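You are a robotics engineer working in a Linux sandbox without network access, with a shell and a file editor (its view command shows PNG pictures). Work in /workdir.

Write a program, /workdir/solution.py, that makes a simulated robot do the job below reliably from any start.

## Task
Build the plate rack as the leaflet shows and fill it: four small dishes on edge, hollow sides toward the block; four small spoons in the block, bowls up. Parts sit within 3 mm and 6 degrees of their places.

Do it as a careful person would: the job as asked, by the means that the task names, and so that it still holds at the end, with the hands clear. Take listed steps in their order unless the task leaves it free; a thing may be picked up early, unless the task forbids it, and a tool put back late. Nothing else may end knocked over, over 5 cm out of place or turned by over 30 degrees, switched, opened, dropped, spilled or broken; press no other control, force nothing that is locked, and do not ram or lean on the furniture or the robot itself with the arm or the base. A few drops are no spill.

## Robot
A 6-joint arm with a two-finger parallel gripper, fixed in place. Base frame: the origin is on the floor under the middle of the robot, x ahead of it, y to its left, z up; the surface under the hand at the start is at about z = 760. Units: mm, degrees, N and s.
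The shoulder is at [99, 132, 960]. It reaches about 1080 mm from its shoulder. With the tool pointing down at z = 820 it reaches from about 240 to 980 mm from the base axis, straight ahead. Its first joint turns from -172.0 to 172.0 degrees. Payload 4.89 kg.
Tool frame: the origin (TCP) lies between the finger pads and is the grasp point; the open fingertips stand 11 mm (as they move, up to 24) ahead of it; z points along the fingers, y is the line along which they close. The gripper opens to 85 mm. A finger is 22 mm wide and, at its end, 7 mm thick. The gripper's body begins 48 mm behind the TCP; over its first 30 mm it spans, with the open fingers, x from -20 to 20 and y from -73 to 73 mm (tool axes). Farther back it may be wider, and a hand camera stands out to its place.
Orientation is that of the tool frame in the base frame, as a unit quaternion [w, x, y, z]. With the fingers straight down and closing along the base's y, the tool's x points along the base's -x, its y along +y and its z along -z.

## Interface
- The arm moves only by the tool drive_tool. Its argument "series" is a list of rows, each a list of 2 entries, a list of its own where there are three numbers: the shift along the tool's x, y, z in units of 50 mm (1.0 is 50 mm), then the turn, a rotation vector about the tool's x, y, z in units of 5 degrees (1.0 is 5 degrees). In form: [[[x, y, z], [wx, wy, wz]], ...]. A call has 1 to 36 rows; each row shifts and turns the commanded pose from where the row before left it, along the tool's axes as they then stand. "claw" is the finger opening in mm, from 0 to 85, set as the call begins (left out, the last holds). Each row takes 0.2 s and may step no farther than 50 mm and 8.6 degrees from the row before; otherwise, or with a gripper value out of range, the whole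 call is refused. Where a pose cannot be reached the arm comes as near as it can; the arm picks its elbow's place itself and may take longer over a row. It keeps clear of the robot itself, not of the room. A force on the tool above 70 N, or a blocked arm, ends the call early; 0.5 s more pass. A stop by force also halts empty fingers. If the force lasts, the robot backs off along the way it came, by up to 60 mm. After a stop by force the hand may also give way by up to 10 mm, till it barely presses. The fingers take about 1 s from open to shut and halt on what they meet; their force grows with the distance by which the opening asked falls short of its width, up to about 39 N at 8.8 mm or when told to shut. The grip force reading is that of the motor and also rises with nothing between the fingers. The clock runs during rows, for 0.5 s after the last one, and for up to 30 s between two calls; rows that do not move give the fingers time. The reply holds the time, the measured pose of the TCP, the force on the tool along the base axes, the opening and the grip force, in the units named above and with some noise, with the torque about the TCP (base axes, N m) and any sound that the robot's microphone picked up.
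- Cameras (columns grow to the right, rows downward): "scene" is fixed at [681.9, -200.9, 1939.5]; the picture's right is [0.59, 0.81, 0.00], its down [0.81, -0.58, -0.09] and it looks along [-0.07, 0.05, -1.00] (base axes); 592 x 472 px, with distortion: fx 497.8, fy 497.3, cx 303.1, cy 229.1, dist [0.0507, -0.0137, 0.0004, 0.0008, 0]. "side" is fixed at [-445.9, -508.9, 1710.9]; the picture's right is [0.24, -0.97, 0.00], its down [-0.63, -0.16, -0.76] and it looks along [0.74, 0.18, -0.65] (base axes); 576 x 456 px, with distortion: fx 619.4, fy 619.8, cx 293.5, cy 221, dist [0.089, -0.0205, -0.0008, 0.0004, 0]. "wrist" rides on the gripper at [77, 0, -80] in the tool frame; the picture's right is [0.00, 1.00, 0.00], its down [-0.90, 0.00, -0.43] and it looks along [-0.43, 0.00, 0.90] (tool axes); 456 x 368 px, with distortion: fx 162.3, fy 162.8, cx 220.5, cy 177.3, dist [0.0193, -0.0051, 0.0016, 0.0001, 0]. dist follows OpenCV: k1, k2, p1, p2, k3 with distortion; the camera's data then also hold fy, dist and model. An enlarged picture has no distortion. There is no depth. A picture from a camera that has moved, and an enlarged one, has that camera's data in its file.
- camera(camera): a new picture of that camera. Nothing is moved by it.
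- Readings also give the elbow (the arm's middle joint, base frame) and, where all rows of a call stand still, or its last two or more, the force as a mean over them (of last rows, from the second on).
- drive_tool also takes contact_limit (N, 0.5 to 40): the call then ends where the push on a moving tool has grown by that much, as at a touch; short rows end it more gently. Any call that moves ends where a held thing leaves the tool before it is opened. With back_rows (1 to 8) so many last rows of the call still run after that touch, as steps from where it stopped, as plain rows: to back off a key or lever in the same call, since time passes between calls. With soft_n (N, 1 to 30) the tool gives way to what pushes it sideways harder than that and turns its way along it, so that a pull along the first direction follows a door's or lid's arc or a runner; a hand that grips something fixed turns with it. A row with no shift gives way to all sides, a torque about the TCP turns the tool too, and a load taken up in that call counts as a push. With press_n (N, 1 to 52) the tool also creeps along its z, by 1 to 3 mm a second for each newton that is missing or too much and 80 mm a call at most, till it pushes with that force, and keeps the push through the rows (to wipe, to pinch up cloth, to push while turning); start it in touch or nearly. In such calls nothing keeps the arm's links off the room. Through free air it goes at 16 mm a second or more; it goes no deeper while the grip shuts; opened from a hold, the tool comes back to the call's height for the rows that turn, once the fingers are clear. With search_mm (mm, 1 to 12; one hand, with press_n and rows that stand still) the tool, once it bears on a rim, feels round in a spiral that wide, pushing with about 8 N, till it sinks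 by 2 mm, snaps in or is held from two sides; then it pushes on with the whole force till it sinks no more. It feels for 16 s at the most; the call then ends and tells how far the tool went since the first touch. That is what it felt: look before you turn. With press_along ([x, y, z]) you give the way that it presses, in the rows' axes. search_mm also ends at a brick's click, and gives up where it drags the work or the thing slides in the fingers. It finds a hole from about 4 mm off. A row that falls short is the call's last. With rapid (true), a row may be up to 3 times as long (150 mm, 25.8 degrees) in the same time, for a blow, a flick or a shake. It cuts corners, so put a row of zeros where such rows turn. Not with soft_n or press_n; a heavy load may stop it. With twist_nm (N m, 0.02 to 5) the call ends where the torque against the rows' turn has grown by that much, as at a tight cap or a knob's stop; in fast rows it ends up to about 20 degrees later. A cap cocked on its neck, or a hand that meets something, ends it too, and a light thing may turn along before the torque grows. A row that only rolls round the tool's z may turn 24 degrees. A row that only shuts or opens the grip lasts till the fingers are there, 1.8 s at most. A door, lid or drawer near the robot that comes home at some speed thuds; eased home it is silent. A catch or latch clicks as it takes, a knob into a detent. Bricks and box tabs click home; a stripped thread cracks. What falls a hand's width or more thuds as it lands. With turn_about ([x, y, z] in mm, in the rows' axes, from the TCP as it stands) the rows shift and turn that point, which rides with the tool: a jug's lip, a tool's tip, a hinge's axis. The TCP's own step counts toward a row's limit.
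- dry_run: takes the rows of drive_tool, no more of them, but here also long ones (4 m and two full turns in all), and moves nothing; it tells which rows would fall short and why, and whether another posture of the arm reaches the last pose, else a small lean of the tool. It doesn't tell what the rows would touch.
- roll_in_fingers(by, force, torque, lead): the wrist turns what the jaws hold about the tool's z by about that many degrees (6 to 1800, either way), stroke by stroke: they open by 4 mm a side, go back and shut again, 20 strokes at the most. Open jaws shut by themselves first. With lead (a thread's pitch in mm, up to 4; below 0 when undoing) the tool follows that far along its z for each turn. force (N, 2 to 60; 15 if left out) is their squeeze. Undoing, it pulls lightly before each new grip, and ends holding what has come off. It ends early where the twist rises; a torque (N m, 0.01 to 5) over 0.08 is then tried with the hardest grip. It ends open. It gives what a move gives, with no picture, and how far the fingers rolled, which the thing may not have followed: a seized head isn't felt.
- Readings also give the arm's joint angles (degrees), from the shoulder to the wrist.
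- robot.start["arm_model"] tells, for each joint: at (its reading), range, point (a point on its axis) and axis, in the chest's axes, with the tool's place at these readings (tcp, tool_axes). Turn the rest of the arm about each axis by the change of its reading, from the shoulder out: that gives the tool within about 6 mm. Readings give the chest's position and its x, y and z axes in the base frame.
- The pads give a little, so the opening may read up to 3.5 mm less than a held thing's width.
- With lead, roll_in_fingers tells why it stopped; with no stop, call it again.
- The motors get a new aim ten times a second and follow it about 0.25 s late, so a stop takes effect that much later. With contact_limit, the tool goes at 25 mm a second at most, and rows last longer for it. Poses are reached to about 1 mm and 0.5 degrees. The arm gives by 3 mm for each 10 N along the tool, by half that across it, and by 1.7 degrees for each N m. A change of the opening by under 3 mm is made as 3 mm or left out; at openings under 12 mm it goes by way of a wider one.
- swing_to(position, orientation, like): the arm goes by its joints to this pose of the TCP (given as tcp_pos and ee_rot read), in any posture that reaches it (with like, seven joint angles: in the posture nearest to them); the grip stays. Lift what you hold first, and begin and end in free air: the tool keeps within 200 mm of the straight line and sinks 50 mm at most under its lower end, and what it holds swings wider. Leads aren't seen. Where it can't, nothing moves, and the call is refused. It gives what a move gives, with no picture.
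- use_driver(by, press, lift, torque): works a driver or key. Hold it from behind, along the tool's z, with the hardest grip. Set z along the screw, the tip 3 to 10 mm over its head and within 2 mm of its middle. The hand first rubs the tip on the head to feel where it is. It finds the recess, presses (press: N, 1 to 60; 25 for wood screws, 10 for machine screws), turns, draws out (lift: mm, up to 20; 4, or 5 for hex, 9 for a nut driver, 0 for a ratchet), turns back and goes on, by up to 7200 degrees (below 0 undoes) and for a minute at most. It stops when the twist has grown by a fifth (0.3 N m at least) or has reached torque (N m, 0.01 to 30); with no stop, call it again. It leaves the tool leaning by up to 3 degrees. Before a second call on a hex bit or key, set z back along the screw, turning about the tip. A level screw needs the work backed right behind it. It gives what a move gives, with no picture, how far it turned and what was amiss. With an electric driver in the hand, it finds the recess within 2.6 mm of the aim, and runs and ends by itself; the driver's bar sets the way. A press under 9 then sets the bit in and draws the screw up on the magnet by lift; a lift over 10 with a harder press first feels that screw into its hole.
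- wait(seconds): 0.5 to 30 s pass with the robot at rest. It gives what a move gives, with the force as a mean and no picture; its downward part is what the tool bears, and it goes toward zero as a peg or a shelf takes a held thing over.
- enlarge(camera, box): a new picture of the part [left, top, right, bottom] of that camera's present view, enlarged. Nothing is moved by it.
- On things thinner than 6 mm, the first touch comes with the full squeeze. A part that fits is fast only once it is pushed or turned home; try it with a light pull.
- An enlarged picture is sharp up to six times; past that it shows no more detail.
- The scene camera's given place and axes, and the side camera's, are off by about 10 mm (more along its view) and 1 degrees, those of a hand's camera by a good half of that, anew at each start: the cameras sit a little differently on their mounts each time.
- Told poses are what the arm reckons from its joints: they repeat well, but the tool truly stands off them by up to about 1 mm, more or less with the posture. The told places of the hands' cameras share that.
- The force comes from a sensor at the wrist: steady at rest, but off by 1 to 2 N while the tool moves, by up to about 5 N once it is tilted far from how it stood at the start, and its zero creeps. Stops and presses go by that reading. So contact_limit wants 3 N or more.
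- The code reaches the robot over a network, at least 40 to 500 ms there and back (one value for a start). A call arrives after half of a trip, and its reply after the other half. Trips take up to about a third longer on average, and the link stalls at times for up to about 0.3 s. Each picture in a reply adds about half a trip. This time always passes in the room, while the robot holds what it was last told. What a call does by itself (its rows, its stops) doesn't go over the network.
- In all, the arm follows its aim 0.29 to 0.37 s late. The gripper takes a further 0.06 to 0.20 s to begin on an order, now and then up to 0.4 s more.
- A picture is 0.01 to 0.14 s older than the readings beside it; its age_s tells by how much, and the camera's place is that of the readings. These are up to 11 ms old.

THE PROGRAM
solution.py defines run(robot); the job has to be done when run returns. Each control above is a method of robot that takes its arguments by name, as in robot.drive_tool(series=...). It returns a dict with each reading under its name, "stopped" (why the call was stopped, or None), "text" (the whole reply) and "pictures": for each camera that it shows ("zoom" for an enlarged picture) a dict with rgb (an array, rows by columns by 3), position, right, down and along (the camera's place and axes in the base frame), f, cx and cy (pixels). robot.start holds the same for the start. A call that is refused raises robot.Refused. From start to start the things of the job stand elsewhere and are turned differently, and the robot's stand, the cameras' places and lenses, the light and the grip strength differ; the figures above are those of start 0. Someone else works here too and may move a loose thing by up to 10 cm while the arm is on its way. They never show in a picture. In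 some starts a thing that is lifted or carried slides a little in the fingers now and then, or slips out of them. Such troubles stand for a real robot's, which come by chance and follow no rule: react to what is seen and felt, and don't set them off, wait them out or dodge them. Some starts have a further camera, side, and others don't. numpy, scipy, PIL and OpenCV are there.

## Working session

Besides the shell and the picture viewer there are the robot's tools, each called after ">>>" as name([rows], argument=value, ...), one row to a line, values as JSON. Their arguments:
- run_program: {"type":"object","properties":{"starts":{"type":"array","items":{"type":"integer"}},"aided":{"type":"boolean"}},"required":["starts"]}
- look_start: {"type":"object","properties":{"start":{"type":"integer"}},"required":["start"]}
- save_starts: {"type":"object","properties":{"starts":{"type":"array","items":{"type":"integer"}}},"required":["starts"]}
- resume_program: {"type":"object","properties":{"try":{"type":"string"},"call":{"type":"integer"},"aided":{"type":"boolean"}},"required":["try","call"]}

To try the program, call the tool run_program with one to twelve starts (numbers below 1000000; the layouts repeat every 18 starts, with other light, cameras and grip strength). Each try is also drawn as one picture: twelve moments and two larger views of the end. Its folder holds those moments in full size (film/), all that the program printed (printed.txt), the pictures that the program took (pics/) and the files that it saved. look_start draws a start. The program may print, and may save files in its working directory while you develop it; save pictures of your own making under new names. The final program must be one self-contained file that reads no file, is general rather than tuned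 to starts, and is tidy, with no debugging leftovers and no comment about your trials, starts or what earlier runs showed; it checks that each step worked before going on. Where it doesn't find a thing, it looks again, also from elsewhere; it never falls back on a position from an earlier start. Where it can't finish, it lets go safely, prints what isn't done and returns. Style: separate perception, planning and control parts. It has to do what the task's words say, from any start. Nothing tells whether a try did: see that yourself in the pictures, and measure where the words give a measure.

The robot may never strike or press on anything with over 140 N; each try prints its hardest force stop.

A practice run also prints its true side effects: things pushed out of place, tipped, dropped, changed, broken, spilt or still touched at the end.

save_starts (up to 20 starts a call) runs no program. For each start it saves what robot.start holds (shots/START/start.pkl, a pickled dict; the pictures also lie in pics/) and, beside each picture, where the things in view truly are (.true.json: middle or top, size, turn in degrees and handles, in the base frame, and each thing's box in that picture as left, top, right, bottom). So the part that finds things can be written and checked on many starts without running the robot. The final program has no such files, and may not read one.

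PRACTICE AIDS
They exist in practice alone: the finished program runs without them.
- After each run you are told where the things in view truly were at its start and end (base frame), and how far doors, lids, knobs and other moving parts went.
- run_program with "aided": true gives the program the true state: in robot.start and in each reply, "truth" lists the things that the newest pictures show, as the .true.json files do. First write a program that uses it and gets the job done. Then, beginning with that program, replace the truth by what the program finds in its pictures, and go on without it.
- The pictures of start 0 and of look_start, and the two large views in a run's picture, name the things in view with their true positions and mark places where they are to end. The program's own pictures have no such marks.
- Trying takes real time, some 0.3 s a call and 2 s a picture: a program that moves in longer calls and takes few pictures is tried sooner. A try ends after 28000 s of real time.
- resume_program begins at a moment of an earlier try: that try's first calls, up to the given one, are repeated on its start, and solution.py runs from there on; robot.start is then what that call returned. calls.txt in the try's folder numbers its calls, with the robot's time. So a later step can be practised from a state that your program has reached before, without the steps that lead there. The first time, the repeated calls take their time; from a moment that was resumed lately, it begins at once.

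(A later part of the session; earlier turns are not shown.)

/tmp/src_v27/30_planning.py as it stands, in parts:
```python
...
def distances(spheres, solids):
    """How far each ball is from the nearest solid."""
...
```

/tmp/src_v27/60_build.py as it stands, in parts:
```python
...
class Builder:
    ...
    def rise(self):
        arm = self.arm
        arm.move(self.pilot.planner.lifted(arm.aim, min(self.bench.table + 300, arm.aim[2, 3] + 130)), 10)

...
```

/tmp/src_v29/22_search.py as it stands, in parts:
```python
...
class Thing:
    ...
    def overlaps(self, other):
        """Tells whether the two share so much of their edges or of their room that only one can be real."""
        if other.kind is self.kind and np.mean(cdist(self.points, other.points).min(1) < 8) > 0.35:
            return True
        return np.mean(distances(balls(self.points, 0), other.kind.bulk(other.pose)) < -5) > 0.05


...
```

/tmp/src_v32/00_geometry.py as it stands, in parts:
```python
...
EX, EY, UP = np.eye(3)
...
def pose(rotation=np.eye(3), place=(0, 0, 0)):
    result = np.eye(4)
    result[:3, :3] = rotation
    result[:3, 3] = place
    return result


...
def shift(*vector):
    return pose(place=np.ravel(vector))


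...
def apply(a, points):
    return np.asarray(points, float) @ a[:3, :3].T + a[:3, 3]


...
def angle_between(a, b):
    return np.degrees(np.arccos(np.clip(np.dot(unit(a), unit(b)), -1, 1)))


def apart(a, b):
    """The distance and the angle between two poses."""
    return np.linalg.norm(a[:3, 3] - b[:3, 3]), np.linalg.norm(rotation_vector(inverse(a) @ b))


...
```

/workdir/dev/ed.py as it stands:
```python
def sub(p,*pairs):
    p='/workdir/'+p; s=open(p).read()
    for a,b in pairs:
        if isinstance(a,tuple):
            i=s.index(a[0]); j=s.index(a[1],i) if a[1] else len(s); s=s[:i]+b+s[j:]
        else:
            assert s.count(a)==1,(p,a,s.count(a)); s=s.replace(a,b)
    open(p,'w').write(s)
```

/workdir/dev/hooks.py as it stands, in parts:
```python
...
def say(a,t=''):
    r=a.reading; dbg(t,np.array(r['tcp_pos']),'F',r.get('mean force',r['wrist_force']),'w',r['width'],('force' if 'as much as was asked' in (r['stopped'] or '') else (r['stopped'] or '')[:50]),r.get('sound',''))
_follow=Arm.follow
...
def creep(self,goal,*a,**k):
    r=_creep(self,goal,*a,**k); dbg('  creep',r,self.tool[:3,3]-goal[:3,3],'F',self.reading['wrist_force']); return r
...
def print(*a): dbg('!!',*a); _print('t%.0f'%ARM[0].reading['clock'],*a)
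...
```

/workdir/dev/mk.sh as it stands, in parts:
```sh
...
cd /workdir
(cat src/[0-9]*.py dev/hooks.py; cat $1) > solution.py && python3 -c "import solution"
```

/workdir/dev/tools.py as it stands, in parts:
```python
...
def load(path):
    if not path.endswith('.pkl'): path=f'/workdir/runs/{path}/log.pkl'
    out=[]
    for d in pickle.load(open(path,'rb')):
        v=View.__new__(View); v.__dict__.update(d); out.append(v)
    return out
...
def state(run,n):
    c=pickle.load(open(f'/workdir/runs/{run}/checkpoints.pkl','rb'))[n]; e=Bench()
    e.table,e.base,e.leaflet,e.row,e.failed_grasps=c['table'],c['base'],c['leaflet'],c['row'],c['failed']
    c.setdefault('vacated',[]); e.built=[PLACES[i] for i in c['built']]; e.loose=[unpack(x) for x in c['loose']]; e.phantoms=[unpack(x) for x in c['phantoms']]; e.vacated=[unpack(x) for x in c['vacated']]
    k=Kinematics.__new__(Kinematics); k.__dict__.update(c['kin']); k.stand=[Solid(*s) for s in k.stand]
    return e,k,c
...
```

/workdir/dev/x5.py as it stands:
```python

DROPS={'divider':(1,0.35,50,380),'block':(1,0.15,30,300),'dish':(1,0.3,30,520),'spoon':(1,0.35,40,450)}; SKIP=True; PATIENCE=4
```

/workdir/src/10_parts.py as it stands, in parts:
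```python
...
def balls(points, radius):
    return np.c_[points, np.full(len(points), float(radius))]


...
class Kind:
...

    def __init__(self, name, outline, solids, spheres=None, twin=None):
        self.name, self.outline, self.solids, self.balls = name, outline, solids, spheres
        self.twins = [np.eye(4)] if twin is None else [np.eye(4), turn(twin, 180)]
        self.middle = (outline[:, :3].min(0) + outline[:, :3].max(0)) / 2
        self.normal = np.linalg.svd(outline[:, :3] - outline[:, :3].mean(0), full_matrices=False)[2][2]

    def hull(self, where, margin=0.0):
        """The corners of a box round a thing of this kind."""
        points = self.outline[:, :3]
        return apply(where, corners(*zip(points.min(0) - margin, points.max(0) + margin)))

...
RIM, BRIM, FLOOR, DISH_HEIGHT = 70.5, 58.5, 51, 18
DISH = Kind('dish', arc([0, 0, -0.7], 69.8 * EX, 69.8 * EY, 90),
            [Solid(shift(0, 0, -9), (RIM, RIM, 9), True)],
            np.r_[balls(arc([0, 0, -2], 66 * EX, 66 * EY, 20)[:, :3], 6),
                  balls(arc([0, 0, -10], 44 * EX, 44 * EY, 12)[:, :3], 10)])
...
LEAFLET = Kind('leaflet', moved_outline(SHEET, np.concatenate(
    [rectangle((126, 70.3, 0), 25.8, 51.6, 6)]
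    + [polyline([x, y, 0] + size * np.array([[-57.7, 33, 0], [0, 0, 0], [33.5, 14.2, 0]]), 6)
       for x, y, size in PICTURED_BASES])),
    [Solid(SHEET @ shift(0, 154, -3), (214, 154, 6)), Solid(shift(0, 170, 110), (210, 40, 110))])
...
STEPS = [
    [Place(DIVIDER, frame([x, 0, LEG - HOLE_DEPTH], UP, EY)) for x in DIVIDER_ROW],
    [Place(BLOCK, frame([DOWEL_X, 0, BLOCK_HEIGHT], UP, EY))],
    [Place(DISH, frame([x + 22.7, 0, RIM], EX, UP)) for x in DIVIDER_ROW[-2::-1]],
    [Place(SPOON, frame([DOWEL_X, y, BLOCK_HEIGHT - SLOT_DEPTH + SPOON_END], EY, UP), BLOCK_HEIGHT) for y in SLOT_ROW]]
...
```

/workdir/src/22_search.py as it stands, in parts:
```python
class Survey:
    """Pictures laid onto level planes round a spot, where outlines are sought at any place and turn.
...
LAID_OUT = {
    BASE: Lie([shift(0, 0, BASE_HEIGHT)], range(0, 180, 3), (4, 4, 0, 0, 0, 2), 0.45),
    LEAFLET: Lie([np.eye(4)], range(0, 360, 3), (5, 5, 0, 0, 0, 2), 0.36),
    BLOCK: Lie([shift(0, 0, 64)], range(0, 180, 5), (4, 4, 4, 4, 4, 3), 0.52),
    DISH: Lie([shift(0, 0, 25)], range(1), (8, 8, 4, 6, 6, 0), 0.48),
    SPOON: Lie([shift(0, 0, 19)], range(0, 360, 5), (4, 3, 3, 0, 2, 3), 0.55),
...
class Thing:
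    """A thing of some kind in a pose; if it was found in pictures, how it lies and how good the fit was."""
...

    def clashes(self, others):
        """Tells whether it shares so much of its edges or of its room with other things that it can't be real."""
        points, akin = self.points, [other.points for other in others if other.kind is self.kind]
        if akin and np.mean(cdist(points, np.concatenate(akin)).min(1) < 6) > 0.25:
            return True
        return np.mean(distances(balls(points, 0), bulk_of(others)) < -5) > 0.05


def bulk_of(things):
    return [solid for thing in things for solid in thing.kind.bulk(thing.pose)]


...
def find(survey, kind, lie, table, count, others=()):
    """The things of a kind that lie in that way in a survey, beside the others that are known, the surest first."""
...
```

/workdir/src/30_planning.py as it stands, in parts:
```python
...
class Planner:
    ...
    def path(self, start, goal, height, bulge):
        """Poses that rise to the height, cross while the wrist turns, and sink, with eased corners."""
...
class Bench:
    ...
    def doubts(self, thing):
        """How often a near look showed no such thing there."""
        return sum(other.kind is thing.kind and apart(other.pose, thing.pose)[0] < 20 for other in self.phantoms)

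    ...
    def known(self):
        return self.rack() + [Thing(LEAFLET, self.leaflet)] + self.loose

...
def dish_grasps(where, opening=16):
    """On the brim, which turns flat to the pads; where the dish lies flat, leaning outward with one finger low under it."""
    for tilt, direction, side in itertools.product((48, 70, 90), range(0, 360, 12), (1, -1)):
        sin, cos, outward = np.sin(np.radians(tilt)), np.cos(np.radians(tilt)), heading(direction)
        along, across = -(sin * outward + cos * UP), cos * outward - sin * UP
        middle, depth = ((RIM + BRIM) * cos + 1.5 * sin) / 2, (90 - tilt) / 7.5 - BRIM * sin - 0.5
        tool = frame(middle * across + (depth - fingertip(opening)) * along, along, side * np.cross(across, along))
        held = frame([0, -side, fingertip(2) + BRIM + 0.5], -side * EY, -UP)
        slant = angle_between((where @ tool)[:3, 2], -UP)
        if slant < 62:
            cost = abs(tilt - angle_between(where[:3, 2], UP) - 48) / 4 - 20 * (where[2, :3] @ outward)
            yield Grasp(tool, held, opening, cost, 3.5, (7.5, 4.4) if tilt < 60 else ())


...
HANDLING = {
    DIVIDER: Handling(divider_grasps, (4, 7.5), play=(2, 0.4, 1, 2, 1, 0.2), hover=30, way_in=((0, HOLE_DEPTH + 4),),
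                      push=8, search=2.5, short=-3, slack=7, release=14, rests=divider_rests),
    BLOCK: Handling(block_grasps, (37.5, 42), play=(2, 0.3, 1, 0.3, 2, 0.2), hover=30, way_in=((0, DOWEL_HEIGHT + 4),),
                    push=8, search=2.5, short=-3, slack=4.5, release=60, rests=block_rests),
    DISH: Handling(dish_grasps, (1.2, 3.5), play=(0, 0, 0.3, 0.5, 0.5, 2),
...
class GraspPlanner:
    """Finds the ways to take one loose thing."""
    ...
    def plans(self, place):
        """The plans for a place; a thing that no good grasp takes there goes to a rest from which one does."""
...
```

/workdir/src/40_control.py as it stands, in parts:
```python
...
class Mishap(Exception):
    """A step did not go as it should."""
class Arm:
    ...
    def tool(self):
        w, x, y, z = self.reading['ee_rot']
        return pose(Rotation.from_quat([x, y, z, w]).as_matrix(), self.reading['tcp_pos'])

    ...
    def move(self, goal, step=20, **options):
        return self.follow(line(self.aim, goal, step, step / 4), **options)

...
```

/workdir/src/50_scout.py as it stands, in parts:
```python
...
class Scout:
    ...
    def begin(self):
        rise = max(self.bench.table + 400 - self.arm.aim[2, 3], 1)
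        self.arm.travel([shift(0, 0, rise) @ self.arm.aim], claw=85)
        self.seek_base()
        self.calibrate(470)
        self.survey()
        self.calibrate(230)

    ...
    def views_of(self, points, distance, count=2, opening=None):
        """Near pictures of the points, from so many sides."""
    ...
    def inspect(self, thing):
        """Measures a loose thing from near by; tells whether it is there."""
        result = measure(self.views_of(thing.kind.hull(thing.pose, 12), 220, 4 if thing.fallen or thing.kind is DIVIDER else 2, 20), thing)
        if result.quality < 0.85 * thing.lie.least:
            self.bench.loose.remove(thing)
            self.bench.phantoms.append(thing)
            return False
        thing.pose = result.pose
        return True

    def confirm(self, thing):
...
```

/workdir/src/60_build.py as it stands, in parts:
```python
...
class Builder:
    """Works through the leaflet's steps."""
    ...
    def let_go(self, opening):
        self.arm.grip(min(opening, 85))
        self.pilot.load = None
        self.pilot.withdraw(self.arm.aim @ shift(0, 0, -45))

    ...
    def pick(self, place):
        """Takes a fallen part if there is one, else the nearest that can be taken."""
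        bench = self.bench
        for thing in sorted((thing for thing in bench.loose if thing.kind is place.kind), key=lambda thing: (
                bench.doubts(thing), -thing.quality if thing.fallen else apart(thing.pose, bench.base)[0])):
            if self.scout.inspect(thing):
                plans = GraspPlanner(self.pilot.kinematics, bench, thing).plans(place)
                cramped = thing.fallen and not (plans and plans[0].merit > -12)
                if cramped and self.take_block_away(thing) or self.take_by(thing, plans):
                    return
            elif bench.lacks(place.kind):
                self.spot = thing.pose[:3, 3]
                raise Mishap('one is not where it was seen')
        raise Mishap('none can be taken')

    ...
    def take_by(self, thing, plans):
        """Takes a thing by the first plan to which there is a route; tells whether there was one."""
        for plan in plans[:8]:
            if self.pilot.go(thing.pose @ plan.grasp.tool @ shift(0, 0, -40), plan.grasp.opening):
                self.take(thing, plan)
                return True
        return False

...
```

```bash
cd /workdir; sed -n '/^t1867 /,$p' runs/034_start46/debug.txt | grep -v "dry run\|no route\|fit_rack" | cut -c1-230 | head -75; grep -n "grip 7.5\|grip 4.4\|grip 0.*w [0-9]\.[0-9]" runs/034_start{44,45,47,48,49,50,51}/debug.txt | grep -A2 "grip 7.5" | awk '{printf "%s ", $NF==""?$(NF-1):$NF} /grip 0/{print $1}' | head -40
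```

```text
t1867   stock 31s dis 0.82(664,-22,785) spo 0.84(188,-522,780) dis 0.77(793,81,786) spo 0.84(166,-544,780) spo 0.83(211,-499,780) spo 0.82(143,-567,780) dis* 0.72(924,-39,785)
t1926   stock 39s dis 0.82(664,-22,785) dis 0.80(793,81,786) spo 0.84(188,-522,780) spo 0.84(166,-544,780) spo 0.83(211,-499,780) spo 0.82(143,-567,780) dis* 0.76(924,-39,785) dis* 0.49(787,77,809)
t1926   truth (794,83,777) tilt 0 (664,-21,777) tilt 0 (924,-37,777) tilt 0
t1926 == pick dish w 85.2 #19
t1972   fit inspect dish* [275, 276, 277, 278] q0.28 n360 [ 22.   1. -22.] [-3. -1. -0.] [785.  80. 779.] tilt 42
t1972 !! Dish: one is not where it was seen.
t1972 == recover dish w 20.8 #20
t1976 grip 30.8 [819.1  14.8 933.9] F [-0.01, -0.39, 1.16] w 30.8  
t2027   review dish [284, 285] x--- 0.62 0.19 0.28 0.25
t2090   stock 10s dis 0.83(664,-22,785) dis 0.77(793,81,786) spo 0.81(211,-499,780) spo 0.81(188,-522,780) spo 0.81(166,-544,780) spo 0.78(143,-567,780) dis* 0.71(923,-38,787) dis* 0.50(910,-47,783)
t2124   stock 32s dis 0.83(664,-22,785) spo 0.84(188,-522,780) dis 0.77(793,81,786) spo 0.83(211,-499,780) spo 0.83(166,-544,780) spo 0.81(143,-567,780) dis* 0.71(923,-38,787) dis* 0.50(910,-47,783)
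t2182   stock 39s dis 0.83(664,-22,785) dis 0.80(793,81,786) spo 0.84(188,-522,780) spo 0.83(211,-499,780) spo 0.83(166,-544,780) spo 0.81(143,-567,780) dis* 0.75(924,-39,785) dis* 0.53(910,-47,783)
t2182   truth (794,83,777) tilt 0 (664,-21,777) tilt 0 (924,-37,777) tilt 0
t2182 == pick dish w 84.8 #21
t2221   fit inspect dish [313, 314] q0.85 n180 [-0.  1.  2.] [ 0.  1. -0.] [664. -22. 787.] tilt 1
t2227 == take dish w 16.0  merit 17 direct z [ 0.08 -0.74 -0.67] at [-8. 76. 10.]
t2228   fit confirm dish [315] q0.91 n75 [-0.19  0.66 -0.35] [-0.07 -0.47  0.  ]
t2235   creep True [0.16 0.17 0.36] F [-0.2, 2.1, -0.3]
t2237 grip 7.5 [656.8  53.9 796.8] F [-0.35, 2.05, 2.68] w 11.2  
t2241 grip 4.4 [656.9  53.5 811.6] F [0.51, 2.1, 2.24] w 9.2  
t2249 grip 0 [656.1  54.4 825.7] F [1.01, 2.39, 1.55] w 7.2  
t2254   load [316] q0.65 [-0.02 -0.03  0.3 ] [0.29 0.38 0.47]
t2254 == deliver dish w 2.0 
t2263   load [318] q0.64 [-0.   -0.01 -0.06] [-0.05  0.01  0.11]
t2266   creep True [ 0.57 -0.51  0.23] F [-1.0, -0.1, 0.3]
t2269   creep True [ 0.57 -0.81  0.33] F [-0.7, 0.3, 0.8]
t2271   creep True [ 0.53  0.27 -0.67] F [-0.7, 0.3, 0.9]
t2279   creep True [0.07 0.93 0.83] F [-0.3, 0.4, 0.8]
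t2281   creep True [0.2  0.94 1.43] F [-0.6, -0.2, 0.7]
t2290   creep True [ 0.1  -0.46  0.93] F [-0.6, -0.4, 1.4]
t2290 == release dish w 2.0 
t2292 grip 12.5 [ 541.2 -242.9  931.6] F [-0.37, -0.01, 1.65] w 12.8  
t2318   review dish [319, 320] xx-- 0.63 0.58 0.26 0.25
t2318 == pick dish w 12.8 #22
t2330   fit inspect dish [321, 322] q0.85 n180 [0. 1. 1.] [ 0.  0. -0.] [794.  82. 787.] tilt 0
t2334 == take dish w 16.0  merit 16 direct z [ 0.23 -0.71 -0.67] at [-23.  72.  10.]
t2336   fit confirm dish [323] q0.95 n75 [-0.29  0.66 -0.07] [-0.03 -0.21 -0.  ]
t2342   creep True [ 0.41 -0.21 -0.15] F [-0.4, 2.9, -0.4]
t2344 grip 7.5 [770.7 154.7 796.8] F [-0.11, 2.31, 2.5] w 11.6  
t2347 grip 4.4 [770.5 154.7 811.2] F [0.48, 3.43, 1.15] w 10.0  
t2351 grip 0 [770.6 153.9 827.4] F [0.33, 1.79, 2.95] w 7.6  
t2356   load [324] q0.74 [-0.04 -0.08  0.34] [0.4  0.52 0.99]
t2356 == deliver dish w 2.0 
t2366   load [326] q0.60 [0.01 0.02 0.05] [-0.07  0.07 -0.29]
t2369   creep True [-0.21 -0.56 -0.38] F [-0.5, 0.7, 0.6]
t2372   creep True [ 0.09 -0.66 -0.28] F [-0.3, 0.5, 1.3]
t2374   creep True [ 0.25 -0.27 -0.58] F [-0.6, 0.2, -0.1]
t2382   creep True [-0.61  0.78  0.82] F [-0.3, 0.4, 0.1]
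t2384   creep True [-0.38  1.09  0.52] F [-0.3, 0.5, 0.0]
t2393   creep True [0.02 0.59 2.02] F [-0.2, 0.7, 1.5]
t2393 == release dish w 2.0 
t2395 grip 12.5 [ 563.4 -222.3  932.1] F [-0.19, 0.49, 1.49] w 12.8  
t2421   review dish [327, 328] xxx- 0.62 0.52 0.62 0.28
t2421 == pick dish w 12.8 #23
t2449   fit inspect dish* [329, 330, 331, 332] q0.74 n360 [-0.  0.  1.] [ 0.  1. -0.] [924. -39. 787.] tilt 0
t2464   fit inspect dish* [333, 334, 335, 336] q0.73 n360 [-11. -12.  -1.] [  9. -10.   0.] [924. -39. 787.] tilt 0
t2464 !! Dish: none can be taken.
t2464 == recover dish w 20.0 #24
t2468 grip 30 [ 885.8 -115.7  906.6] F [-0.49, -0.91, 1.68] w 30.0  
t2524   review dish [342, 343] xxx- 0.62 0.53 0.63 0.26
t2586   stock 9s spo 0.82(188,-522,780) spo 0.81(211,-499,780) spo 0.81(166,-544,780) spo 0.80(143,-567,780) dis 0.71(924,-39,785) dis* 0.53(922,-40,790)
t2620   stock 30s spo 0.84(188,-522,780) spo 0.84(211,-499,780) spo 0.83(166,-544,780) spo 0.81(143,-567,780) dis 0.71(924,-39,785)
t2678   stock 40s spo 0.84(188,-522,780) spo 0.84(211,-499,780) spo 0.83(166,-544,780) spo 0.81(143,-567,780) dis* 0.77(924,-39,785) dis* 0.51(911,-48,783)
t2678   truth (571,-211,850) tilt 86 (924,-37,777) tilt 0
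t2678 == pick dish w 84.8 #25
t2728   fit inspect dish* [371, 372, 373, 374] q0.75 n360 [0. 1. 1.] [ 0.  2. -0.] [924. -39. 787.] tilt 1
t2738 == take dish w 16.0  merit 4 direct z [-0.08 -0.74 -0.67] at [ 8. 76. 10.]
t2738   fit confirm dish [375] q0.92 n74 [0.46 0.58 0.43] [-0.64 -0.82 -0.  ]
t2744   creep True [ 0.5  -0.07 -0.25] F [-0.1, 2.5, -0.4]
t2747 grip 7.5 [912.7  36.1 796.9] F [-0.39, 2.25, 2.41] w 11.6  
t2751 grip 4.4 [912.6  36.1 811.5] F [0.17, 2.93, 2.3] w 10.0  
t2759 grip 0 [912.2  36.1 826.2] F [0.22, 2.27, 0.94] w 8.4  
t2762   stop {} [911.6  36.5 896.8] F [-0.4, 2.9, 0.1] w 0.0 stopped in row 4: the held thing left the tool; th 
t2762 !! Dish: it is not in the fingers as it should be.
t2762 == recover dish w 0.0 #26
9.9 8.0 6.1 runs/034_start44/debug.txt:114:t751
11.2 9.0 6.7 runs/034_start44/debug.txt:135:t869
10.9 8.3 6.4 runs/034_start44/debug.txt:156:t973
11.5 9.3 7.0 runs/034_start44/debug.txt:177:t1082
-- 11.2 9.6 7.5 runs/034_start45/debug.txt:128:t863
12.0 10.0 8.5 runs/034_start45/debug.txt:149:t974
11.2 9.6 7.2 runs/034_start45/debug.txt:170:t1095
11.2 8.8 6.4 runs/034_start45/debug.txt:192:t1222
-- 10.8 6.8 5.5 runs/034_start47/debug.txt:114:t789
11.7 9.2 7.3 runs/034_start47/debug.txt:135:t910
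9.7 7.7 5.9 runs/034_start47/debug.txt:157:t1050
12.1 9.9 7.7 runs/034_start47/debug.txt:179:t1176
-- 10.6 8.4 6.5 runs/034_start48/debug.txt:119:t914
11.8 9.1 6.8 runs/034_start48/debug.txt:154:t1208
11.0 9.1 7.2 runs/034_start48/debug.txt:175:t1341
12.2 9.1 7.2 runs/034_start48/debug.txt:196:t1489
-- 11.2 8.4 6.4 runs/034_start49/debug.txt:114:t756
11.2 8.8 6.8 runs/034_start49/debug.txt:136:t890
9.9 7.9 5.9 runs/034_start49/debug.txt:158:t1039
11.7 9.2 7.3 runs/034_start49/debug.txt:179:t1161
-- 11.3 9.4 6.6 runs/034_start50/debug.txt:115:t694
11.7 9.4 7.0 runs/034_start50/debug.txt:136:t807
10.5 8.6 6.2 runs/034_start50/debug.txt:157:t915
11.3 9.4 7.0 runs/034_start50/debug.txt:179:t1040
-- 9.3 6.4 5.1 runs/034_start51/debug.txt:113:t782
11.5 8.3 6.7 runs/034_start51/debug.txt:134:t895
9.6 6.7 5.8 runs/034_start51/debug.txt:155:t1024
11.5 8.3 6.4 runs/034_start51/debug.txt:176:t1152
```

```bash
cd /workdir; grep -B22 -A16 "met something on its way" runs/034_start49/debug.txt | grep -v "dry run\|no route" | cut -c1-200 | head -90; grep -B8 -A24 '!!' runs/034_start45/debug.txt | grep -v "dry run\|no route" | cut -c1-250
```

```text
t1072   creep True [0.58 0.8  0.94] F [0.5, 0.1, -2.4]
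t1074   creep True [0.45 0.87 1.34] F [-0.1, -0.5, -2.6]
t1081   creep True [0.15 0.07 5.44] F [0.5, 0.0, -1.1]
t1081 == release dish w 2.0 
t1083 grip 12.5 [ 696.9 -195.   934.2] F [0.37, -0.1, -1.53] w 12.8  
t1116   review dish [119, 120] xxx- 0.60 0.52 0.55 0.24
t1116 == pick dish w 12.8 #9
t1134   fit inspect dish [121, 122] q0.78 n180 [-1.  0.  2.] [-0.  1. -0.] [1101.  -13.  784.] tilt 0
t1139 == take dish w 16.1  merit 14 direct z [ 0.5  -0.55 -0.67] at [-51.  56.  10.]
t1140   fit confirm dish [123] q0.91 n75 [ 0.13  0.12 -0.14] [-0.   -0.38 -0.  ]
t1150   creep True [0.13 0.03 0.18] F [0.9, -1.0, -0.4]
t1152 grip 7.5 [1050.7   42.9  795.1] F [0.96, -1.02, 2.14] w 11.7  
t1157 grip 4.4 [1050.8   43.   809.4] F [1.06, -0.84, 2.03] w 9.2  
t1161 grip 0 [1051.5   42.6  825.5] F [1.87, -1.81, 2.84] w 7.3  
t1165   load [124] q0.77 [0.05 0.09 0.16] [ 0.23  0.35 -1.16]
t1165 == deliver dish w 2.0 
t1179   fit fit_rack 256 [125] q0.63 n256 [0.47 0.35 0.  ] [0.   0.   0.01]
t1180   load [126] q0.65 [-0.   -0.   -0.04] [0.01 0.04 0.04]
t1183   creep True [0.89 0.37 0.43] F [0.1, -0.4, -2.1]
t1186   creep True [0.99 0.07 0.43] F [0.2, -0.3, -2.3]
t1188   creep True [0.62 0.53 1.03] F [0.2, -0.1, 0.7]
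t1192   creep False [ 0.44  0.61 95.33] F [0.7, -0.7, -0.5]
t1192 !! Dish: it met something on its way in.
t1192 == recover dish w 2.0 #10
t1219   fit fit_rack 256 [130] q0.56 n256 [-0.17  0.22  0.  ] [ 0.    0.   -0.11]
t1219   fit fit_rack 256 [131] q0.71 n256 [0.1  0.64 0.  ] [ 0.    0.   -0.13]
t1219 == deliver dish w 2.0 
t1224   fit fit_rack 256 [132] q0.63 n256 [-0.27 -0.26  0.  ] [0.   0.   0.02]
t1225   load [133] q0.63 [ 0.02  0.04 -0.01] [-0.01  0.07 -0.51]
t1227   creep True [0.17 0.11 0.16] F [-0.2, -0.6, -2.4]
t1230   creep True [ 0.17  0.01 -0.34] F [0.1, -0.9, -2.0]
t1233   creep True [0.1  0.37 1.06] F [0.4, -0.4, 0.8]
t1236   creep False [-0.18  0.35 95.16] F [0.6, -0.5, -1.2]
t1236 !! Dish: it met something on its way in.
t1236 == recover dish w 2.0 #11
t1263   fit fit_rack 256 [137] q0.57 n256 [0.08 0.01 0.  ] [ 0.    0.   -0.14]
t1263   fit fit_rack 256 [138] q0.72 n256 [-0.07  0.49  0.  ] [ 0.   0.  -0.1]
t1263 == deliver dish w 2.0 
t1268   fit fit_rack 256 [139] q0.63 n256 [-0.16 -0.03  0.  ] [0.   0.   0.05]
t1269   load [140] q0.68 [-0.01 -0.03 -0.04] [-0.    0.05  0.33]
t1272   creep True [ 0.37 -0.58  0.04] F [0.6, -0.6, -2.1]
t1275   creep True [-0.03 -0.18 -0.16] F [0.0, -0.5, -2.2]
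t1277   creep True [ 0.11  0.28 -0.46] F [0.5, -0.1, -2.9]
t1285   creep True [-0.47  1.25  0.84] F [0.4, -0.4, -2.2]
t1287   creep True [-0.9   1.13  1.14] F [0.4, -0.4, -1.8]
t1296   creep True [-0.2  -0.07  1.14] F [1.2, -1.0, -1.0]
t1296 == release dish w 2.0 
t1298 grip 12.5 [ 719.3 -176.7  930.2] F [0.34, -0.07, -1.45] w 12.8  
t1330   review dish [141, 142] xxxx 0.62 0.56 0.63 0.68
t1330 == pick spoon w 12.8 #12
t195   fit fit_rack 192 [34] q0.84 n186 [-0.23  0.32  0.  ] [ 0.   0.  -0.1]
t227   review divider [35, 36] x---- 0.64 0.02 0.11 0.03 0.04
t227 == pick divider w 14.0 #1
t247   fit inspect divider [37, 38, 39, 40] q0.51 n280 [ 1. -0.  0.] [-0.  0. -0.] [ 510. -480.  894.] tilt 3
t251 == take divider w 20.0  merit 18 direct z [ 0.    0.41 -0.91] at [ 0. -3.  6.]
t252   fit confirm divider [41] q0.64 n57 [ 0.01 -0.18 -0.18] [ 0.28  0.03 -0.11]
t256   creep True [0.49 0.47 1.06] F [-0.3, 0.5, 0.8]
t259 grip 0 [ 512.4 -478.1  901. ] F [-0.14, 0.31, 0.68] w 5.6  
t262 !! Divider: it is not in the fingers as it should be.
t262 == recover divider w 0.0 #2
t262   stop {} [ 511.8 -478.5  935.6] F [-0.56, 0.21, -0.09] w 0.0 stopped in row 1: the held thing left the tool; th 
t264 grip 10 [ 511.8 -478.5  935.5] F [-0.59, 0.18, -0.12] w 10.0  
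t288   fit fit_rack 192 [45] q0.71 n192 [-0.7   0.35  0.  ] [0.   0.   0.01]
t288   fit fit_rack 192 [46] q0.69 n192 [-0.46  0.08  0.  ] [0.   0.   0.08]
t320   review divider [47, 48] x---- 0.61 0.02 0.11 0.01 0.03
t370   stock 10s dis 0.85(806,-71,784) dis 0.83(911,56,784) dis 0.81(933,-177,783) spo 0.83(343,-579,779) spo 0.81(388,-534,779) spo 0.80(320,-602,779) spo 0.79(366,-556,779) blo 0.75(621,-162,819) div 0.53(486,-502,894) dis 0.66(1126,-10,779) div 0.
t370   truth (517,-473,833) tilt 3 (490,-500,833) tilt 3 (467,-523,833) tilt 3 (444,-546,833) tilt 3
t370 == pick divider w 84.8 #3
t396   fit inspect divider [63, 64, 65, 66] q0.52 n280 [-0. -0. -1.] [ 0.  1. -0.] [ 520. -470.  894.] tilt 3
t400 == take divider w 20.0  merit 17 direct z [ 0.   -0.41 -0.91] at [0. 3. 6.]
t401   fit confirm divider [67] q0.65 n57 [ 0.34  0.13 -0.13] [-0.16 -0.31  0.05]
t406   creep True [-0.69  0.3   0.65] F [-1.2, -1.1, -0.1]
t409 grip 0 [ 518.6 -472.1  900.7] F [-0.86, -0.77, 0.35] w 5.6  
t413   load [68] q0.80 [ 0.76  0.19 -0.16] [ 0.87 -0.39  0.03]
t413 == deliver divider w 5.6 
t419   fit fit_rack 192 [69] q0.78 n149 [0.11 0.46 0.  ] [0.   0.   0.03]
t420   load [70] q0.48 [-0.18 -0.05  0.05] [-0.22 -0.01  0.02]
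t423   creep True [-0.73  0.04  1.45] F [-1.0, -1.1, -0.5]
t431   creep True [ 0.17 -0.46  2.75] F [-0.9, -0.8, 0.6]
t432   fit load_stays 76 [71] q0.61 n42 [ 0.16  0.03 -0.05] [-0.28  0.08  0.  ]
t432 == release divider w 5.6 
t434 grip 14 [ 751.7 -239.7  898.5] F [-0.88, -0.97, 0.4] w 14.0  
t437   fit fit_rack 176 [72] q0.70 n142 [-0.67 -0.38  0.  ] [ 0.    0.   -0.01]
```

```bash
cd /workdir; python3 - <<'E'
import sys; sys.path.insert(0,'dev')
from ed import sub
sub('dev/hooks.py',("'w',r['width'],('force'","'w',r['width'],'g',r['grip_force'],('force'"))
sub('src/22_search.py',(('    def clashes(self, others):','def bulk_of'),'''    def overlaps(self, other):
        """Tells whether another thing of its kind has most of its edges in common with it."""
        return other.kind is self.kind and np.median(cdist(self.points, other.points).min(1)) < 6

    def clashes(self, others):
        """Tells whether it shares so much of its edges or of its room with other things that it can't be real."""
        points, akin = self.points, [other.points for other in others if other.kind is self.kind]
        if akin and np.mean(cdist(points, np.concatenate(akin)).min(1) < 6) > 0.25:
            return True
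        points = np.r_[points, apply(self.pose, self.kind.balls[:, :3])]
        return np.mean(distances(balls(points, 0), bulk_of(others)) < -5) > 0.05


'''))
sub('src/30_planning.py',("sum(other.kind is thing.kind and apart(other.pose, thing.pose)[0] < 20 for other in self.phantoms)","sum(map(thing.overlaps, self.phantoms))"))
sub('src/50_scout.py',("""        thing.pose = result.pose
        return True""","""        thing.pose = result.pose
        self.bench.loose = [other for other in self.bench.loose if other is thing or not thing.overlaps(other)]
        return True"""))
sub('src/60_build.py',("            if self.scout.inspect(thing):\n                plans","            if thing in bench.loose and self.scout.inspect(thing):\n                plans"))
E
cat > dev/x6.py <<'E'

OFF=[0,0]
def dg(where,opening=16):
    for g in dish_grasps(where,opening):
        up=np.sign(g.tool[2,1]); yield g._replace(tool=g.tool@shift(0,up*OFF[1],OFF[0]),slack=g.slack+max(OFF[0],0)+max(-OFF[1],0))
HANDLING[DISH]=HANDLING[DISH]._replace(grasps=dg)
def build(self):
    self.scout.begin(); bench=self.bench; place=STEPS[2][0]
    trials=[(d,a) for d in (0,-2,2,4) for a in (0,-2,2)]*2
    for i,(d,a) in enumerate(trials):
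        OFF[:]=d,a
        dishes=sorted([t for t in bench.loose if t.kind is DISH],key=lambda t:np.hypot(*t.pose[:2,3]))
        thing=dishes[i%2]; bench.failed_grasps.clear(); bench.phantoms.clear()
        try:
            if not self.scout.inspect(thing): raise Mishap('lost')
            self.take_by(thing,GraspPlanner(self.pilot.kinematics,bench,thing).plans(place))
            print('RESULT',d,a,'ok',self.arm.opening,(self.pilot.load.pose)[:3,3])
        except Mishap as m: print('RESULT',d,a,m,self.arm.opening)
        if self.arm.opening>0.8 and self.pilot.load:
            self.arm.move(shift(0,0,80)@self.origin); self.arm.creep(shift(0,0,10)@self.origin)
        self.let_go(18); self.pilot.rise()
        if thing in bench.loose: bench.loose.remove(thing)
        views=self.scout.views_of(DISH.hull(thing.pose,70),380)
        found=find(Survey(views,thing.pose[:3,3],200),DISH,LAID_OUT[DISH],bench.table,3,bench.known())
        bench.loose+=found[:1]
Builder.build=build
E
dev/mk.sh dev/x6.py
```

```text
(no output)
```

>>> run_program(starts=[46,45], aided=true)

```text
start 46: the program crashed; ended at 105 s after 83 calls; force stops 0; side effects: none; picture: runs/035_start46/film.png
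truly, at the start (base frame, mm): plate rack base middle [509.0, -269.0, 776.0], turned -135.0 degrees; wire divider middle [358.0, -420.0, 833.0], turned -135.0 degrees; wire divider middle [336.0, -442.0, 833.0], turned -135.0 degrees; wire divider middle [313.0, -465.0, 833.0], turned -135.0 degrees; wire divider middle [290.0, -487.0, 833.0], turned -135.0 degrees; wire divider middle [268.0, -510.0, 833.0], turned -135.0 degrees; small steel dish middle [794.0, 83.0, 777.0], turned 39.0 degrees; small steel dish middle [665.0, -22.0, 777.0], turned 39.0 degrees; small steel dish middle [924.0, -37.0, 777.0], turned -50.0 degrees; small steel dish middle [770.0, -150.0, 777.0], turned 39.0 degrees; spoon block middle [365.0, -206.0, 790.0], turned 169.0 degrees; small steel spoon middle [212.0, -499.0, 778.0], turned -135.0 degrees; small steel spoon middle [190.0, -522.0, 778.0], turned -135.0 degrees; small steel spoon middle [167.0, -545.0, 778.0], turned -135.0 degrees; small steel spoon middle [144.0, -567.0, 778.0], turned -135.0 degrees; small blue board middle [244.0, -477.0, 771.0], turned -135.0 degrees
truly, at the end (base frame, mm): plate rack base middle [509.0, -269.0, 776.0], turned -135.0 degrees; wire divider middle [358.0, -420.0, 833.0], turned -135.0 degrees; wire divider middle [336.0, -442.0, 833.0], turned -135.0 degrees; wire divider middle [313.0, -465.0, 833.0], turned -135.0 degrees; wire divider middle [290.0, -487.0, 833.0], turned -135.0 degrees; wire divider middle [268.0, -510.0, 833.0], turned -135.0 degrees; small steel dish middle [794.0, 83.0, 777.0], turned 39.0 degrees; small steel dish middle [665.0, -22.0, 777.0], turned 39.0 degrees; small steel dish middle [924.0, -37.0, 777.0], turned -50.0 degrees; small steel dish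 middle [770.0, -150.0, 777.0], turned 39.0 degrees; spoon block middle [365.0, -206.0, 790.0], turned 169.0 degrees; small steel spoon middle [212.0, -499.0, 778.0], turned -135.0 degrees; small steel spoon middle [190.0, -522.0, 778.0], turned -135.0 degrees; small steel spoon middle [167.0, -545.0, 778.0], turned -135.0 degrees; small steel spoon middle [144.0, -567.0, 778.0], turned -135.0 degrees; large blue board middle [782.0, -34.0, 764.0], turned -141.0 degrees
Traceback (most recent call last):
  File "solution.py", line 1968, in run
    try: _run(Counting(robot))
         ~~~~^^^^^^^^^^^^^^^^^
  File "solution.py", line 1823, in run
    builder.build()
    ~~~~~~~~~~~~~^^
  File "solution.py", line 2008, in build
    self.scout.begin(); bench=self.bench; place=STEPS[2][0]
    ~~~~~~~~~~~~~~~~^^
  File "solution.py", line 1411, in begin
    self.survey()
    ~~~~~~~~~~~^^
  File "solution.py", line 1996, in survey
    TRUTH.clear(); _survey(self,upset,spot)
                   ~~~~~~~^^^^^^^^^^^^^^^^^
  File "solution.py", line 1473, in survey
    found = find(Survey(views, bench.base[:3, 3], 400), LEAFLET, LAID_OUT[LEAFLET], bench.table, 5)
  File "solution.py", line 672, in find
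    things = [examine(survey.views, kind, lie, guess) for guess in itertools.islice(guesses, count + 2 * len(lie.poses))]
                                                                   ~~~~~~~~~~~~~~~~^^^^^^^^^^^^^^^^^^^^^^^^^^^^^^^^^^^^^
  File "solution.py", line 671, in <genexpr>
    guesses = (guess for _, guess in sorted(guesses, key=lambda entry: -entry[0]) if not Thing(kind, guess).clashes(others))
                                                                                         ~~~~~~~~~~~~~~~~~~~~~~~~~~^^^^^^^^
  File "solution.py", line 640, in clashes
    points = np.r_[points, apply(self.pose, self.kind.balls[:, :3])]
                                            ~~~~~~~~~~~~~~~^^^^^^^
TypeError: 'NoneType' object is not subscriptable

start 45: the program crashed; ended at 92 s after 83 calls; force stops 0; side effects: none; picture: runs/035_start45/film.png
truly, at the start (base frame, mm): plate rack base middle [686.0, -304.0, 776.0], turned -135.0 degrees; wire divider middle [535.0, -455.0, 833.0], turned -135.0 degrees; wire divider middle [512.0, -478.0, 833.0], turned -135.0 degrees; wire divider middle [490.0, -500.0, 833.0], turned -135.0 degrees; wire divider middle [467.0, -523.0, 833.0], turned -135.0 degrees; wire divider middle [445.0, -545.0, 833.0], turned -135.0 degrees; small steel dish middle [912.0, 56.0, 777.0], turned 50.0 degrees; small steel dish middle [806.0, -71.0, 777.0], turned 50.0 degrees; small steel dish middle [1120.0, -11.0, 776.0], turned 9.0 degrees; small steel dish middle [933.0, -178.0, 777.0], turned 50.0 degrees; spoon block middle [622.0, -162.0, 790.0], turned 96.0 degrees; small steel spoon middle [389.0, -535.0, 778.0], turned -135.0 degrees; small steel spoon middle [366.0, -557.0, 778.0], turned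 -135.0 degrees; small steel spoon middle [344.0, -580.0, 778.0], turned -135.0 degrees; small steel spoon middle [321.0, -603.0, 778.0], turned -135.0 degrees
truly, at the end (base frame, mm): plate rack base middle [686.0, -304.0, 776.0], turned -135.0 degrees; wire divider middle [535.0, -455.0, 833.0], turned -135.0 degrees; wire divider middle [512.0, -478.0, 833.0], turned -135.0 degrees; wire divider middle [490.0, -500.0, 833.0], turned -135.0 degrees; wire divider middle [467.0, -523.0, 833.0], turned -135.0 degrees; wire divider middle [445.0, -545.0, 833.0], turned -135.0 degrees; small steel dish middle [912.0, 56.0, 777.0], turned 50.0 degrees; small steel dish middle [806.0, -71.0, 777.0], turned 50.0 degrees; small steel dish middle [1120.0, -11.0, 776.0], turned 9.0 degrees; small steel dish middle [933.0, -178.0, 777.0], turned 50.0 degrees; spoon block middle [622.0, -162.0, 790.0], turned 96.0 degrees; small steel spoon middle [389.0, -535.0, 778.0], turned -135.0 degrees; small steel spoon middle [366.0, -557.0, 778.0], turned -135.0 degrees; small steel spoon middle [344.0, -580.0, 778.0], turned -135.0 degrees; small steel spoon middle [321.0, -603.0, 778.0], turned -135.0 degrees
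Traceback (most recent call last):
  File "solution.py", line 1968, in run
    try: _run(Counting(robot))
         ~~~~^^^^^^^^^^^^^^^^^
  File "solution.py", line 1823, in run
    builder.build()
    ~~~~~~~~~~~~~^^
  File "solution.py", line 2008, in build
    self.scout.begin(); bench=self.bench; place=STEPS[2][0]
    ~~~~~~~~~~~~~~~~^^
  File "solution.py", line 1411, in begin
    self.survey()
    ~~~~~~~~~~~^^
  File "solution.py", line 1996, in survey
    TRUTH.clear(); _survey(self,upset,spot)
                   ~~~~~~~^^^^^^^^^^^^^^^^^
  File "solution.py", line 1473, in survey
    found = find(Survey(views, bench.base[:3, 3], 400), LEAFLET, LAID_OUT[LEAFLET], bench.table, 5)
  File "solution.py", line 672, in find
    things = [examine(survey.views, kind, lie, guess) for guess in itertools.islice(guesses, count + 2 * len(lie.poses))]
                                                                   ~~~~~~~~~~~~~~~~^^^^^^^^^^^^^^^^^^^^^^^^^^^^^^^^^^^^^
  File "solution.py", line 671, in <genexpr>
    guesses = (guess for _, guess in sorted(guesses, key=lambda entry: -entry[0]) if not Thing(kind, guess).clashes(others))
                                                                                         ~~~~~~~~~~~~~~~~~~~~~~~~~~^^^^^^^^
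  File "solution.py", line 640, in clashes
    points = np.r_[points, apply(self.pose, self.kind.balls[:, :3])]
                                            ~~~~~~~~~~~~~~~^^^^^^^
TypeError: 'NoneType' object is not subscriptable
```

```bash
cd /workdir; sed -i 's/def __init__(self, name, outline, solids, spheres=None, twin=None):/def __init__(self, name, outline, solids, spheres=np.zeros((0, 4)), twin=None):/' src/10_parts.py; dev/mk.sh dev/x6.py; rm -rf runs/035*; python3 - <<'E'
import sys; sys.path.insert(0,'dev')
from tools import *
e,k,c=state('034_start46',10)
print([(t.kind.name,t.clashes([o for o in e.known() if o is not t])) for t in e.loose], Thing(LEAFLET,e.leaflet).clashes([]), [e.doubts(t) for t in e.loose])
E
```

```text
[('dish', np.False_), ('dish', np.False_), ('spoon', np.False_), ('spoon', np.False_), ('spoon', np.False_), ('dish', np.False_), ('spoon', np.False_), ('dish', np.False_), ('dish', np.False_)] False [0, 0, 0, 0, 0, 0, 0, 0, 0]
```

>>> run_program(starts=[46,45], aided=true)

```text
start 46: the program ran to its end; ended at 1729 s after 1162 calls; force stops 0; side effects: none; picture: runs/036_start46/film.png
truly, at the start (base frame, mm): plate rack base middle [509.0, -269.0, 776.0], turned -135.0 degrees; wire divider middle [358.0, -420.0, 833.0], turned -135.0 degrees; wire divider middle [336.0, -442.0, 833.0], turned -135.0 degrees; wire divider middle [313.0, -465.0, 833.0], turned -135.0 degrees; wire divider middle [290.0, -487.0, 833.0], turned -135.0 degrees; wire divider middle [268.0, -510.0, 833.0], turned -135.0 degrees; small steel dish middle [794.0, 83.0, 777.0], turned 39.0 degrees; small steel dish middle [665.0, -22.0, 777.0], turned 39.0 degrees; small steel dish middle [924.0, -37.0, 777.0], turned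 -50.0 degrees; small steel dish middle [770.0, -150.0, 777.0], turned 39.0 degrees; spoon block middle [365.0, -206.0, 790.0], turned 169.0 degrees; small steel spoon middle [212.0, -499.0, 778.0], turned -135.0 degrees; small steel spoon middle [190.0, -522.0, 778.0], turned -135.0 degrees; small steel spoon middle [167.0, -545.0, 778.0], turned -135.0 degrees; small steel spoon middle [144.0, -567.0, 778.0], turned -135.0 degrees; small blue board middle [244.0, -477.0, 771.0], turned -135.0 degrees
truly, at the end (base frame, mm): plate rack base middle [509.0, -269.0, 776.0], turned -135.0 degrees; wire divider middle [358.0, -420.0, 833.0], turned -135.0 degrees; wire divider middle [336.0, -442.0, 833.0], turned -135.0 degrees; wire divider middle [313.0, -465.0, 833.0], turned -135.0 degrees; wire divider middle [290.0, -487.0, 833.0], turned -135.0 degrees; wire divider middle [268.0, -510.0, 833.0], turned -135.0 degrees; small steel dish middle [794.0, 83.0, 777.0], turned 39.0 degrees; small steel dish middle [661.0, -11.0, 777.0], turned 35.0 degrees; small steel dish middle [924.0, -37.0, 777.0], turned -50.0 degrees; small steel dish middle [781.0, -111.0, 777.0], turned 46.0 degrees; spoon block middle [365.0, -206.0, 790.0], turned 169.0 degrees; small steel spoon middle [212.0, -499.0, 778.0], turned -135.0 degrees; small steel spoon middle [190.0, -522.0, 778.0], turned -135.0 degrees; small steel spoon middle [167.0, -545.0, 778.0], turned -135.0 degrees; small steel spoon middle [144.0, -567.0, 778.0], turned -135.0 degrees; large blue board middle [782.0, -34.0, 764.0], turned -141.0 degrees
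t199 RESULT 0 0 ok 2.0 [-0.81 -1.81 82.77]
t265 RESULT 0 -2 ok 2.0 [ 0.05 -1.94 83.29]
t333 RESULT 0 2 ok 2.0 [-1.43 -1.85 83.27]
t400 RESULT -2 0 the dish is not seen in the fingers 2.0
t460 RESULT -2 -2 ok 2.0 [ 0.21 -2.16 83.04]
t519 RESULT -2 2 ok 2.0 [-20.4   -0.85  78.99]
t581 RESULT 2 0 it is not in the fingers as it should be 7.2
t643 RESULT 2 -2 ok 2.0 [-2.4  -1.7  87.02]
t706 RESULT 2 2 it is not in the fingers as it should be 7.6
t775 RESULT 4 0 it is not in the fingers as it should be 0.0
t824 RESULT 4 -2 ok 2.0 [-0.79 -1.52 88.3 ]
t884 RESULT 4 2 it is not in the fingers as it should be 8.0
t956 RESULT 0 0 ok 2.0 [-1.44 -1.84 83.09]
t1017 RESULT 0 -2 ok 2.0 [-0.82 -1.76 83.66]
t1098 RESULT 0 2 ok 2.0 [-1.46 -1.83 83.43]
t1158 RESULT -2 0 ok 2.0 [-0.97 -2.1  83.45]
t1230 RESULT -2 -2 ok 2.0 [ 0.15 -1.9  82.78]
t1294 RESULT -2 2 ok 2.0 [-0.95 -2.06 82.43]
t1368 RESULT 2 0 it is not in the fingers as it should be 7.2
t1431 RESULT 2 -2 ok 2.0 [-1.77 -2.07 86.09]
t1502 RESULT 2 2 it is not in the fingers as it should be 7.2
t1566 RESULT 4 0 it is not in the fingers as it should be 6.8
t1636 RESULT 4 -2 ok 2.0 [-0.13 -1.43 87.52]
t1701 RESULT 4 2 it is not in the fingers as it should be 7.6

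start 45: the program ran to its end; ended at 1685 s after 1153 calls; force stops 0; side effects: none; picture: runs/036_start45/film.png
truly, at the start (base frame, mm): plate rack base middle [686.0, -304.0, 776.0], turned -135.0 degrees; wire divider middle [535.0, -455.0, 833.0], turned -135.0 degrees; wire divider middle [512.0, -478.0, 833.0], turned -135.0 degrees; wire divider middle [490.0, -500.0, 833.0], turned -135.0 degrees; wire divider middle [467.0, -523.0, 833.0], turned -135.0 degrees; wire divider middle [445.0, -545.0, 833.0], turned -135.0 degrees; small steel dish middle [912.0, 56.0, 777.0], turned 50.0 degrees; small steel dish middle [806.0, -71.0, 777.0], turned 50.0 degrees; small steel dish middle [1120.0, -11.0, 776.0], turned 9.0 degrees; small steel dish middle [933.0, -178.0, 777.0], turned 50.0 degrees; spoon block middle [622.0, -162.0, 790.0], turned 96.0 degrees; small steel spoon middle [389.0, -535.0, 778.0], turned -135.0 degrees; small steel spoon middle [366.0, -557.0, 778.0], turned -135.0 degrees; small steel spoon middle [344.0, -580.0, 778.0], turned -135.0 degrees; small steel spoon middle [321.0, -603.0, 778.0], turned -135.0 degrees
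truly, at the end (base frame, mm): plate rack base middle [686.0, -304.0, 776.0], turned -135.0 degrees; wire divider middle [535.0, -455.0, 833.0], turned -135.0 degrees; wire divider middle [512.0, -478.0, 833.0], turned -135.0 degrees; wire divider middle [490.0, -500.0, 833.0], turned -135.0 degrees; wire divider middle [467.0, -523.0, 833.0], turned -135.0 degrees; wire divider middle [445.0, -545.0, 833.0], turned -135.0 degrees; small steel dish middle [905.0, 79.0, 777.0], turned 48.0 degrees; small steel dish middle [797.0, -23.0, 777.0], turned 52.0 degrees; small steel dish middle [1122.0, -9.0, 776.0], turned 9.0 degrees; small steel dish middle [933.0, -178.0, 777.0], turned 50.0 degrees; spoon block middle [622.0, -162.0, 790.0], turned 96.0 degrees; small steel spoon middle [389.0, -535.0, 778.0], turned -135.0 degrees; small steel spoon middle [366.0, -557.0, 778.0], turned -135.0 degrees; small steel spoon middle [344.0, -580.0, 778.0], turned -135.0 degrees; small steel spoon middle [321.0, -603.0, 778.0], turned -135.0 degrees; large blue board middle [923.0, -61.0, 764.0], turned -130.0 degrees
t180 RESULT 0 0 ok 2.0 [-2.11 -1.82 83.55]
t243 RESULT 0 -2 ok 2.0 [ 1.03 -1.96 85.26]
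t310 RESULT 0 2 ok 2.0 [ 0.31 -1.84 83.24]
t377 RESULT -2 0 ok 2.0 [-0.02 -1.92 83.42]
t438 RESULT -2 -2 ok 2.0 [ 0.95 -1.99 84.51]
t506 RESULT -2 2 ok 2.0 [ 0.03 -2.2  83.08]
t573 RESULT 2 0 it is not in the fingers as it should be 6.4
t639 RESULT 2 -2 ok 2.0 [-0.6  -1.73 87.03]
t698 RESULT 2 2 it is not in the fingers as it should be 7.2
t765 RESULT 4 0 ok 2.0 [-1.34 -1.59 87.39]
t823 RESULT 4 -2 ok 2.0 [-0.42 -1.57 89.5 ]
t887 RESULT 4 2 it is not in the fingers as it should be 8.5
t946 RESULT 0 0 ok 2.0 [-0.86 -1.81 83.28]
t1016 RESULT 0 -2 ok 2.0 [-0.13 -1.89 84.16]
t1079 RESULT 0 2 it is not in the fingers as it should be 6.0
t1144 RESULT -2 0 ok 2.0 [-0.1  -1.95 82.96]
t1207 RESULT -2 -2 ok 2.0 [ 0.47 -1.97 83.89]
t1275 RESULT -2 2 ok 2.0 [-0.54 -1.89 83.42]
t1338 RESULT 2 0 it is not in the fingers as it should be 0.0
t1394 RESULT 2 -2 ok 2.0 [-1.27 -1.74 87.05]
t1457 RESULT 2 2 it is not in the fingers as it should be 6.8
t1524 RESULT 4 0 it is not in the fingers as it should be 6.4
t1592 RESULT 4 -2 ok 2.0 [-0.14 -1.19 89.52]
t1659 RESULT 4 2 it is not in the fingers as it should be 8.1
```

```bash
cd /workdir; python3 - <<'E'
import sys; sys.path.insert(0,'dev')
from ed import sub
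sub('src/22_search.py',("np.r_[points, apply(self.pose, self.kind.balls[:, :3])]","np.r_[points[::3], apply(self.pose, self.kind.balls[:, :3])]"))
sub('src/30_planning.py',("((RIM + BRIM) * cos + 1.5 * sin) / 2, (90 - tilt) / 7.5 - BRIM * sin - 0.5","((RIM + BRIM + 3) * cos + 1.5 * sin) / 2, (90 - tilt) / 9 - BRIM * sin - 0.5"))
E
python3 - <<'E'
import sys; sys.path.insert(0,'dev')
from tools import *
e,k,c=state('034_start46',10)
print([(t.kind.name,t.pose[:3,3].round(),int(angle_between(t.pose[:3,2],UP)),t.clashes([o for o in e.known() if o is not t])) for t in e.loose if t.kind is DISH])
E
dev/mk.sh dev/x5.py; rm -rf runs/036* runs/030* runs/031*
```

```text
[('dish', array([665., -23., 786.]), 0, np.False_), ('dish', array([794.,  81., 786.]), 0, np.False_), ('dish', array([924., -39., 786.]), 1, np.False_), ('dish', array([ 770., -133.,  786.]), 1, np.False_), ('dish', array([910., -48., 784.]), 16, np.False_)]
```

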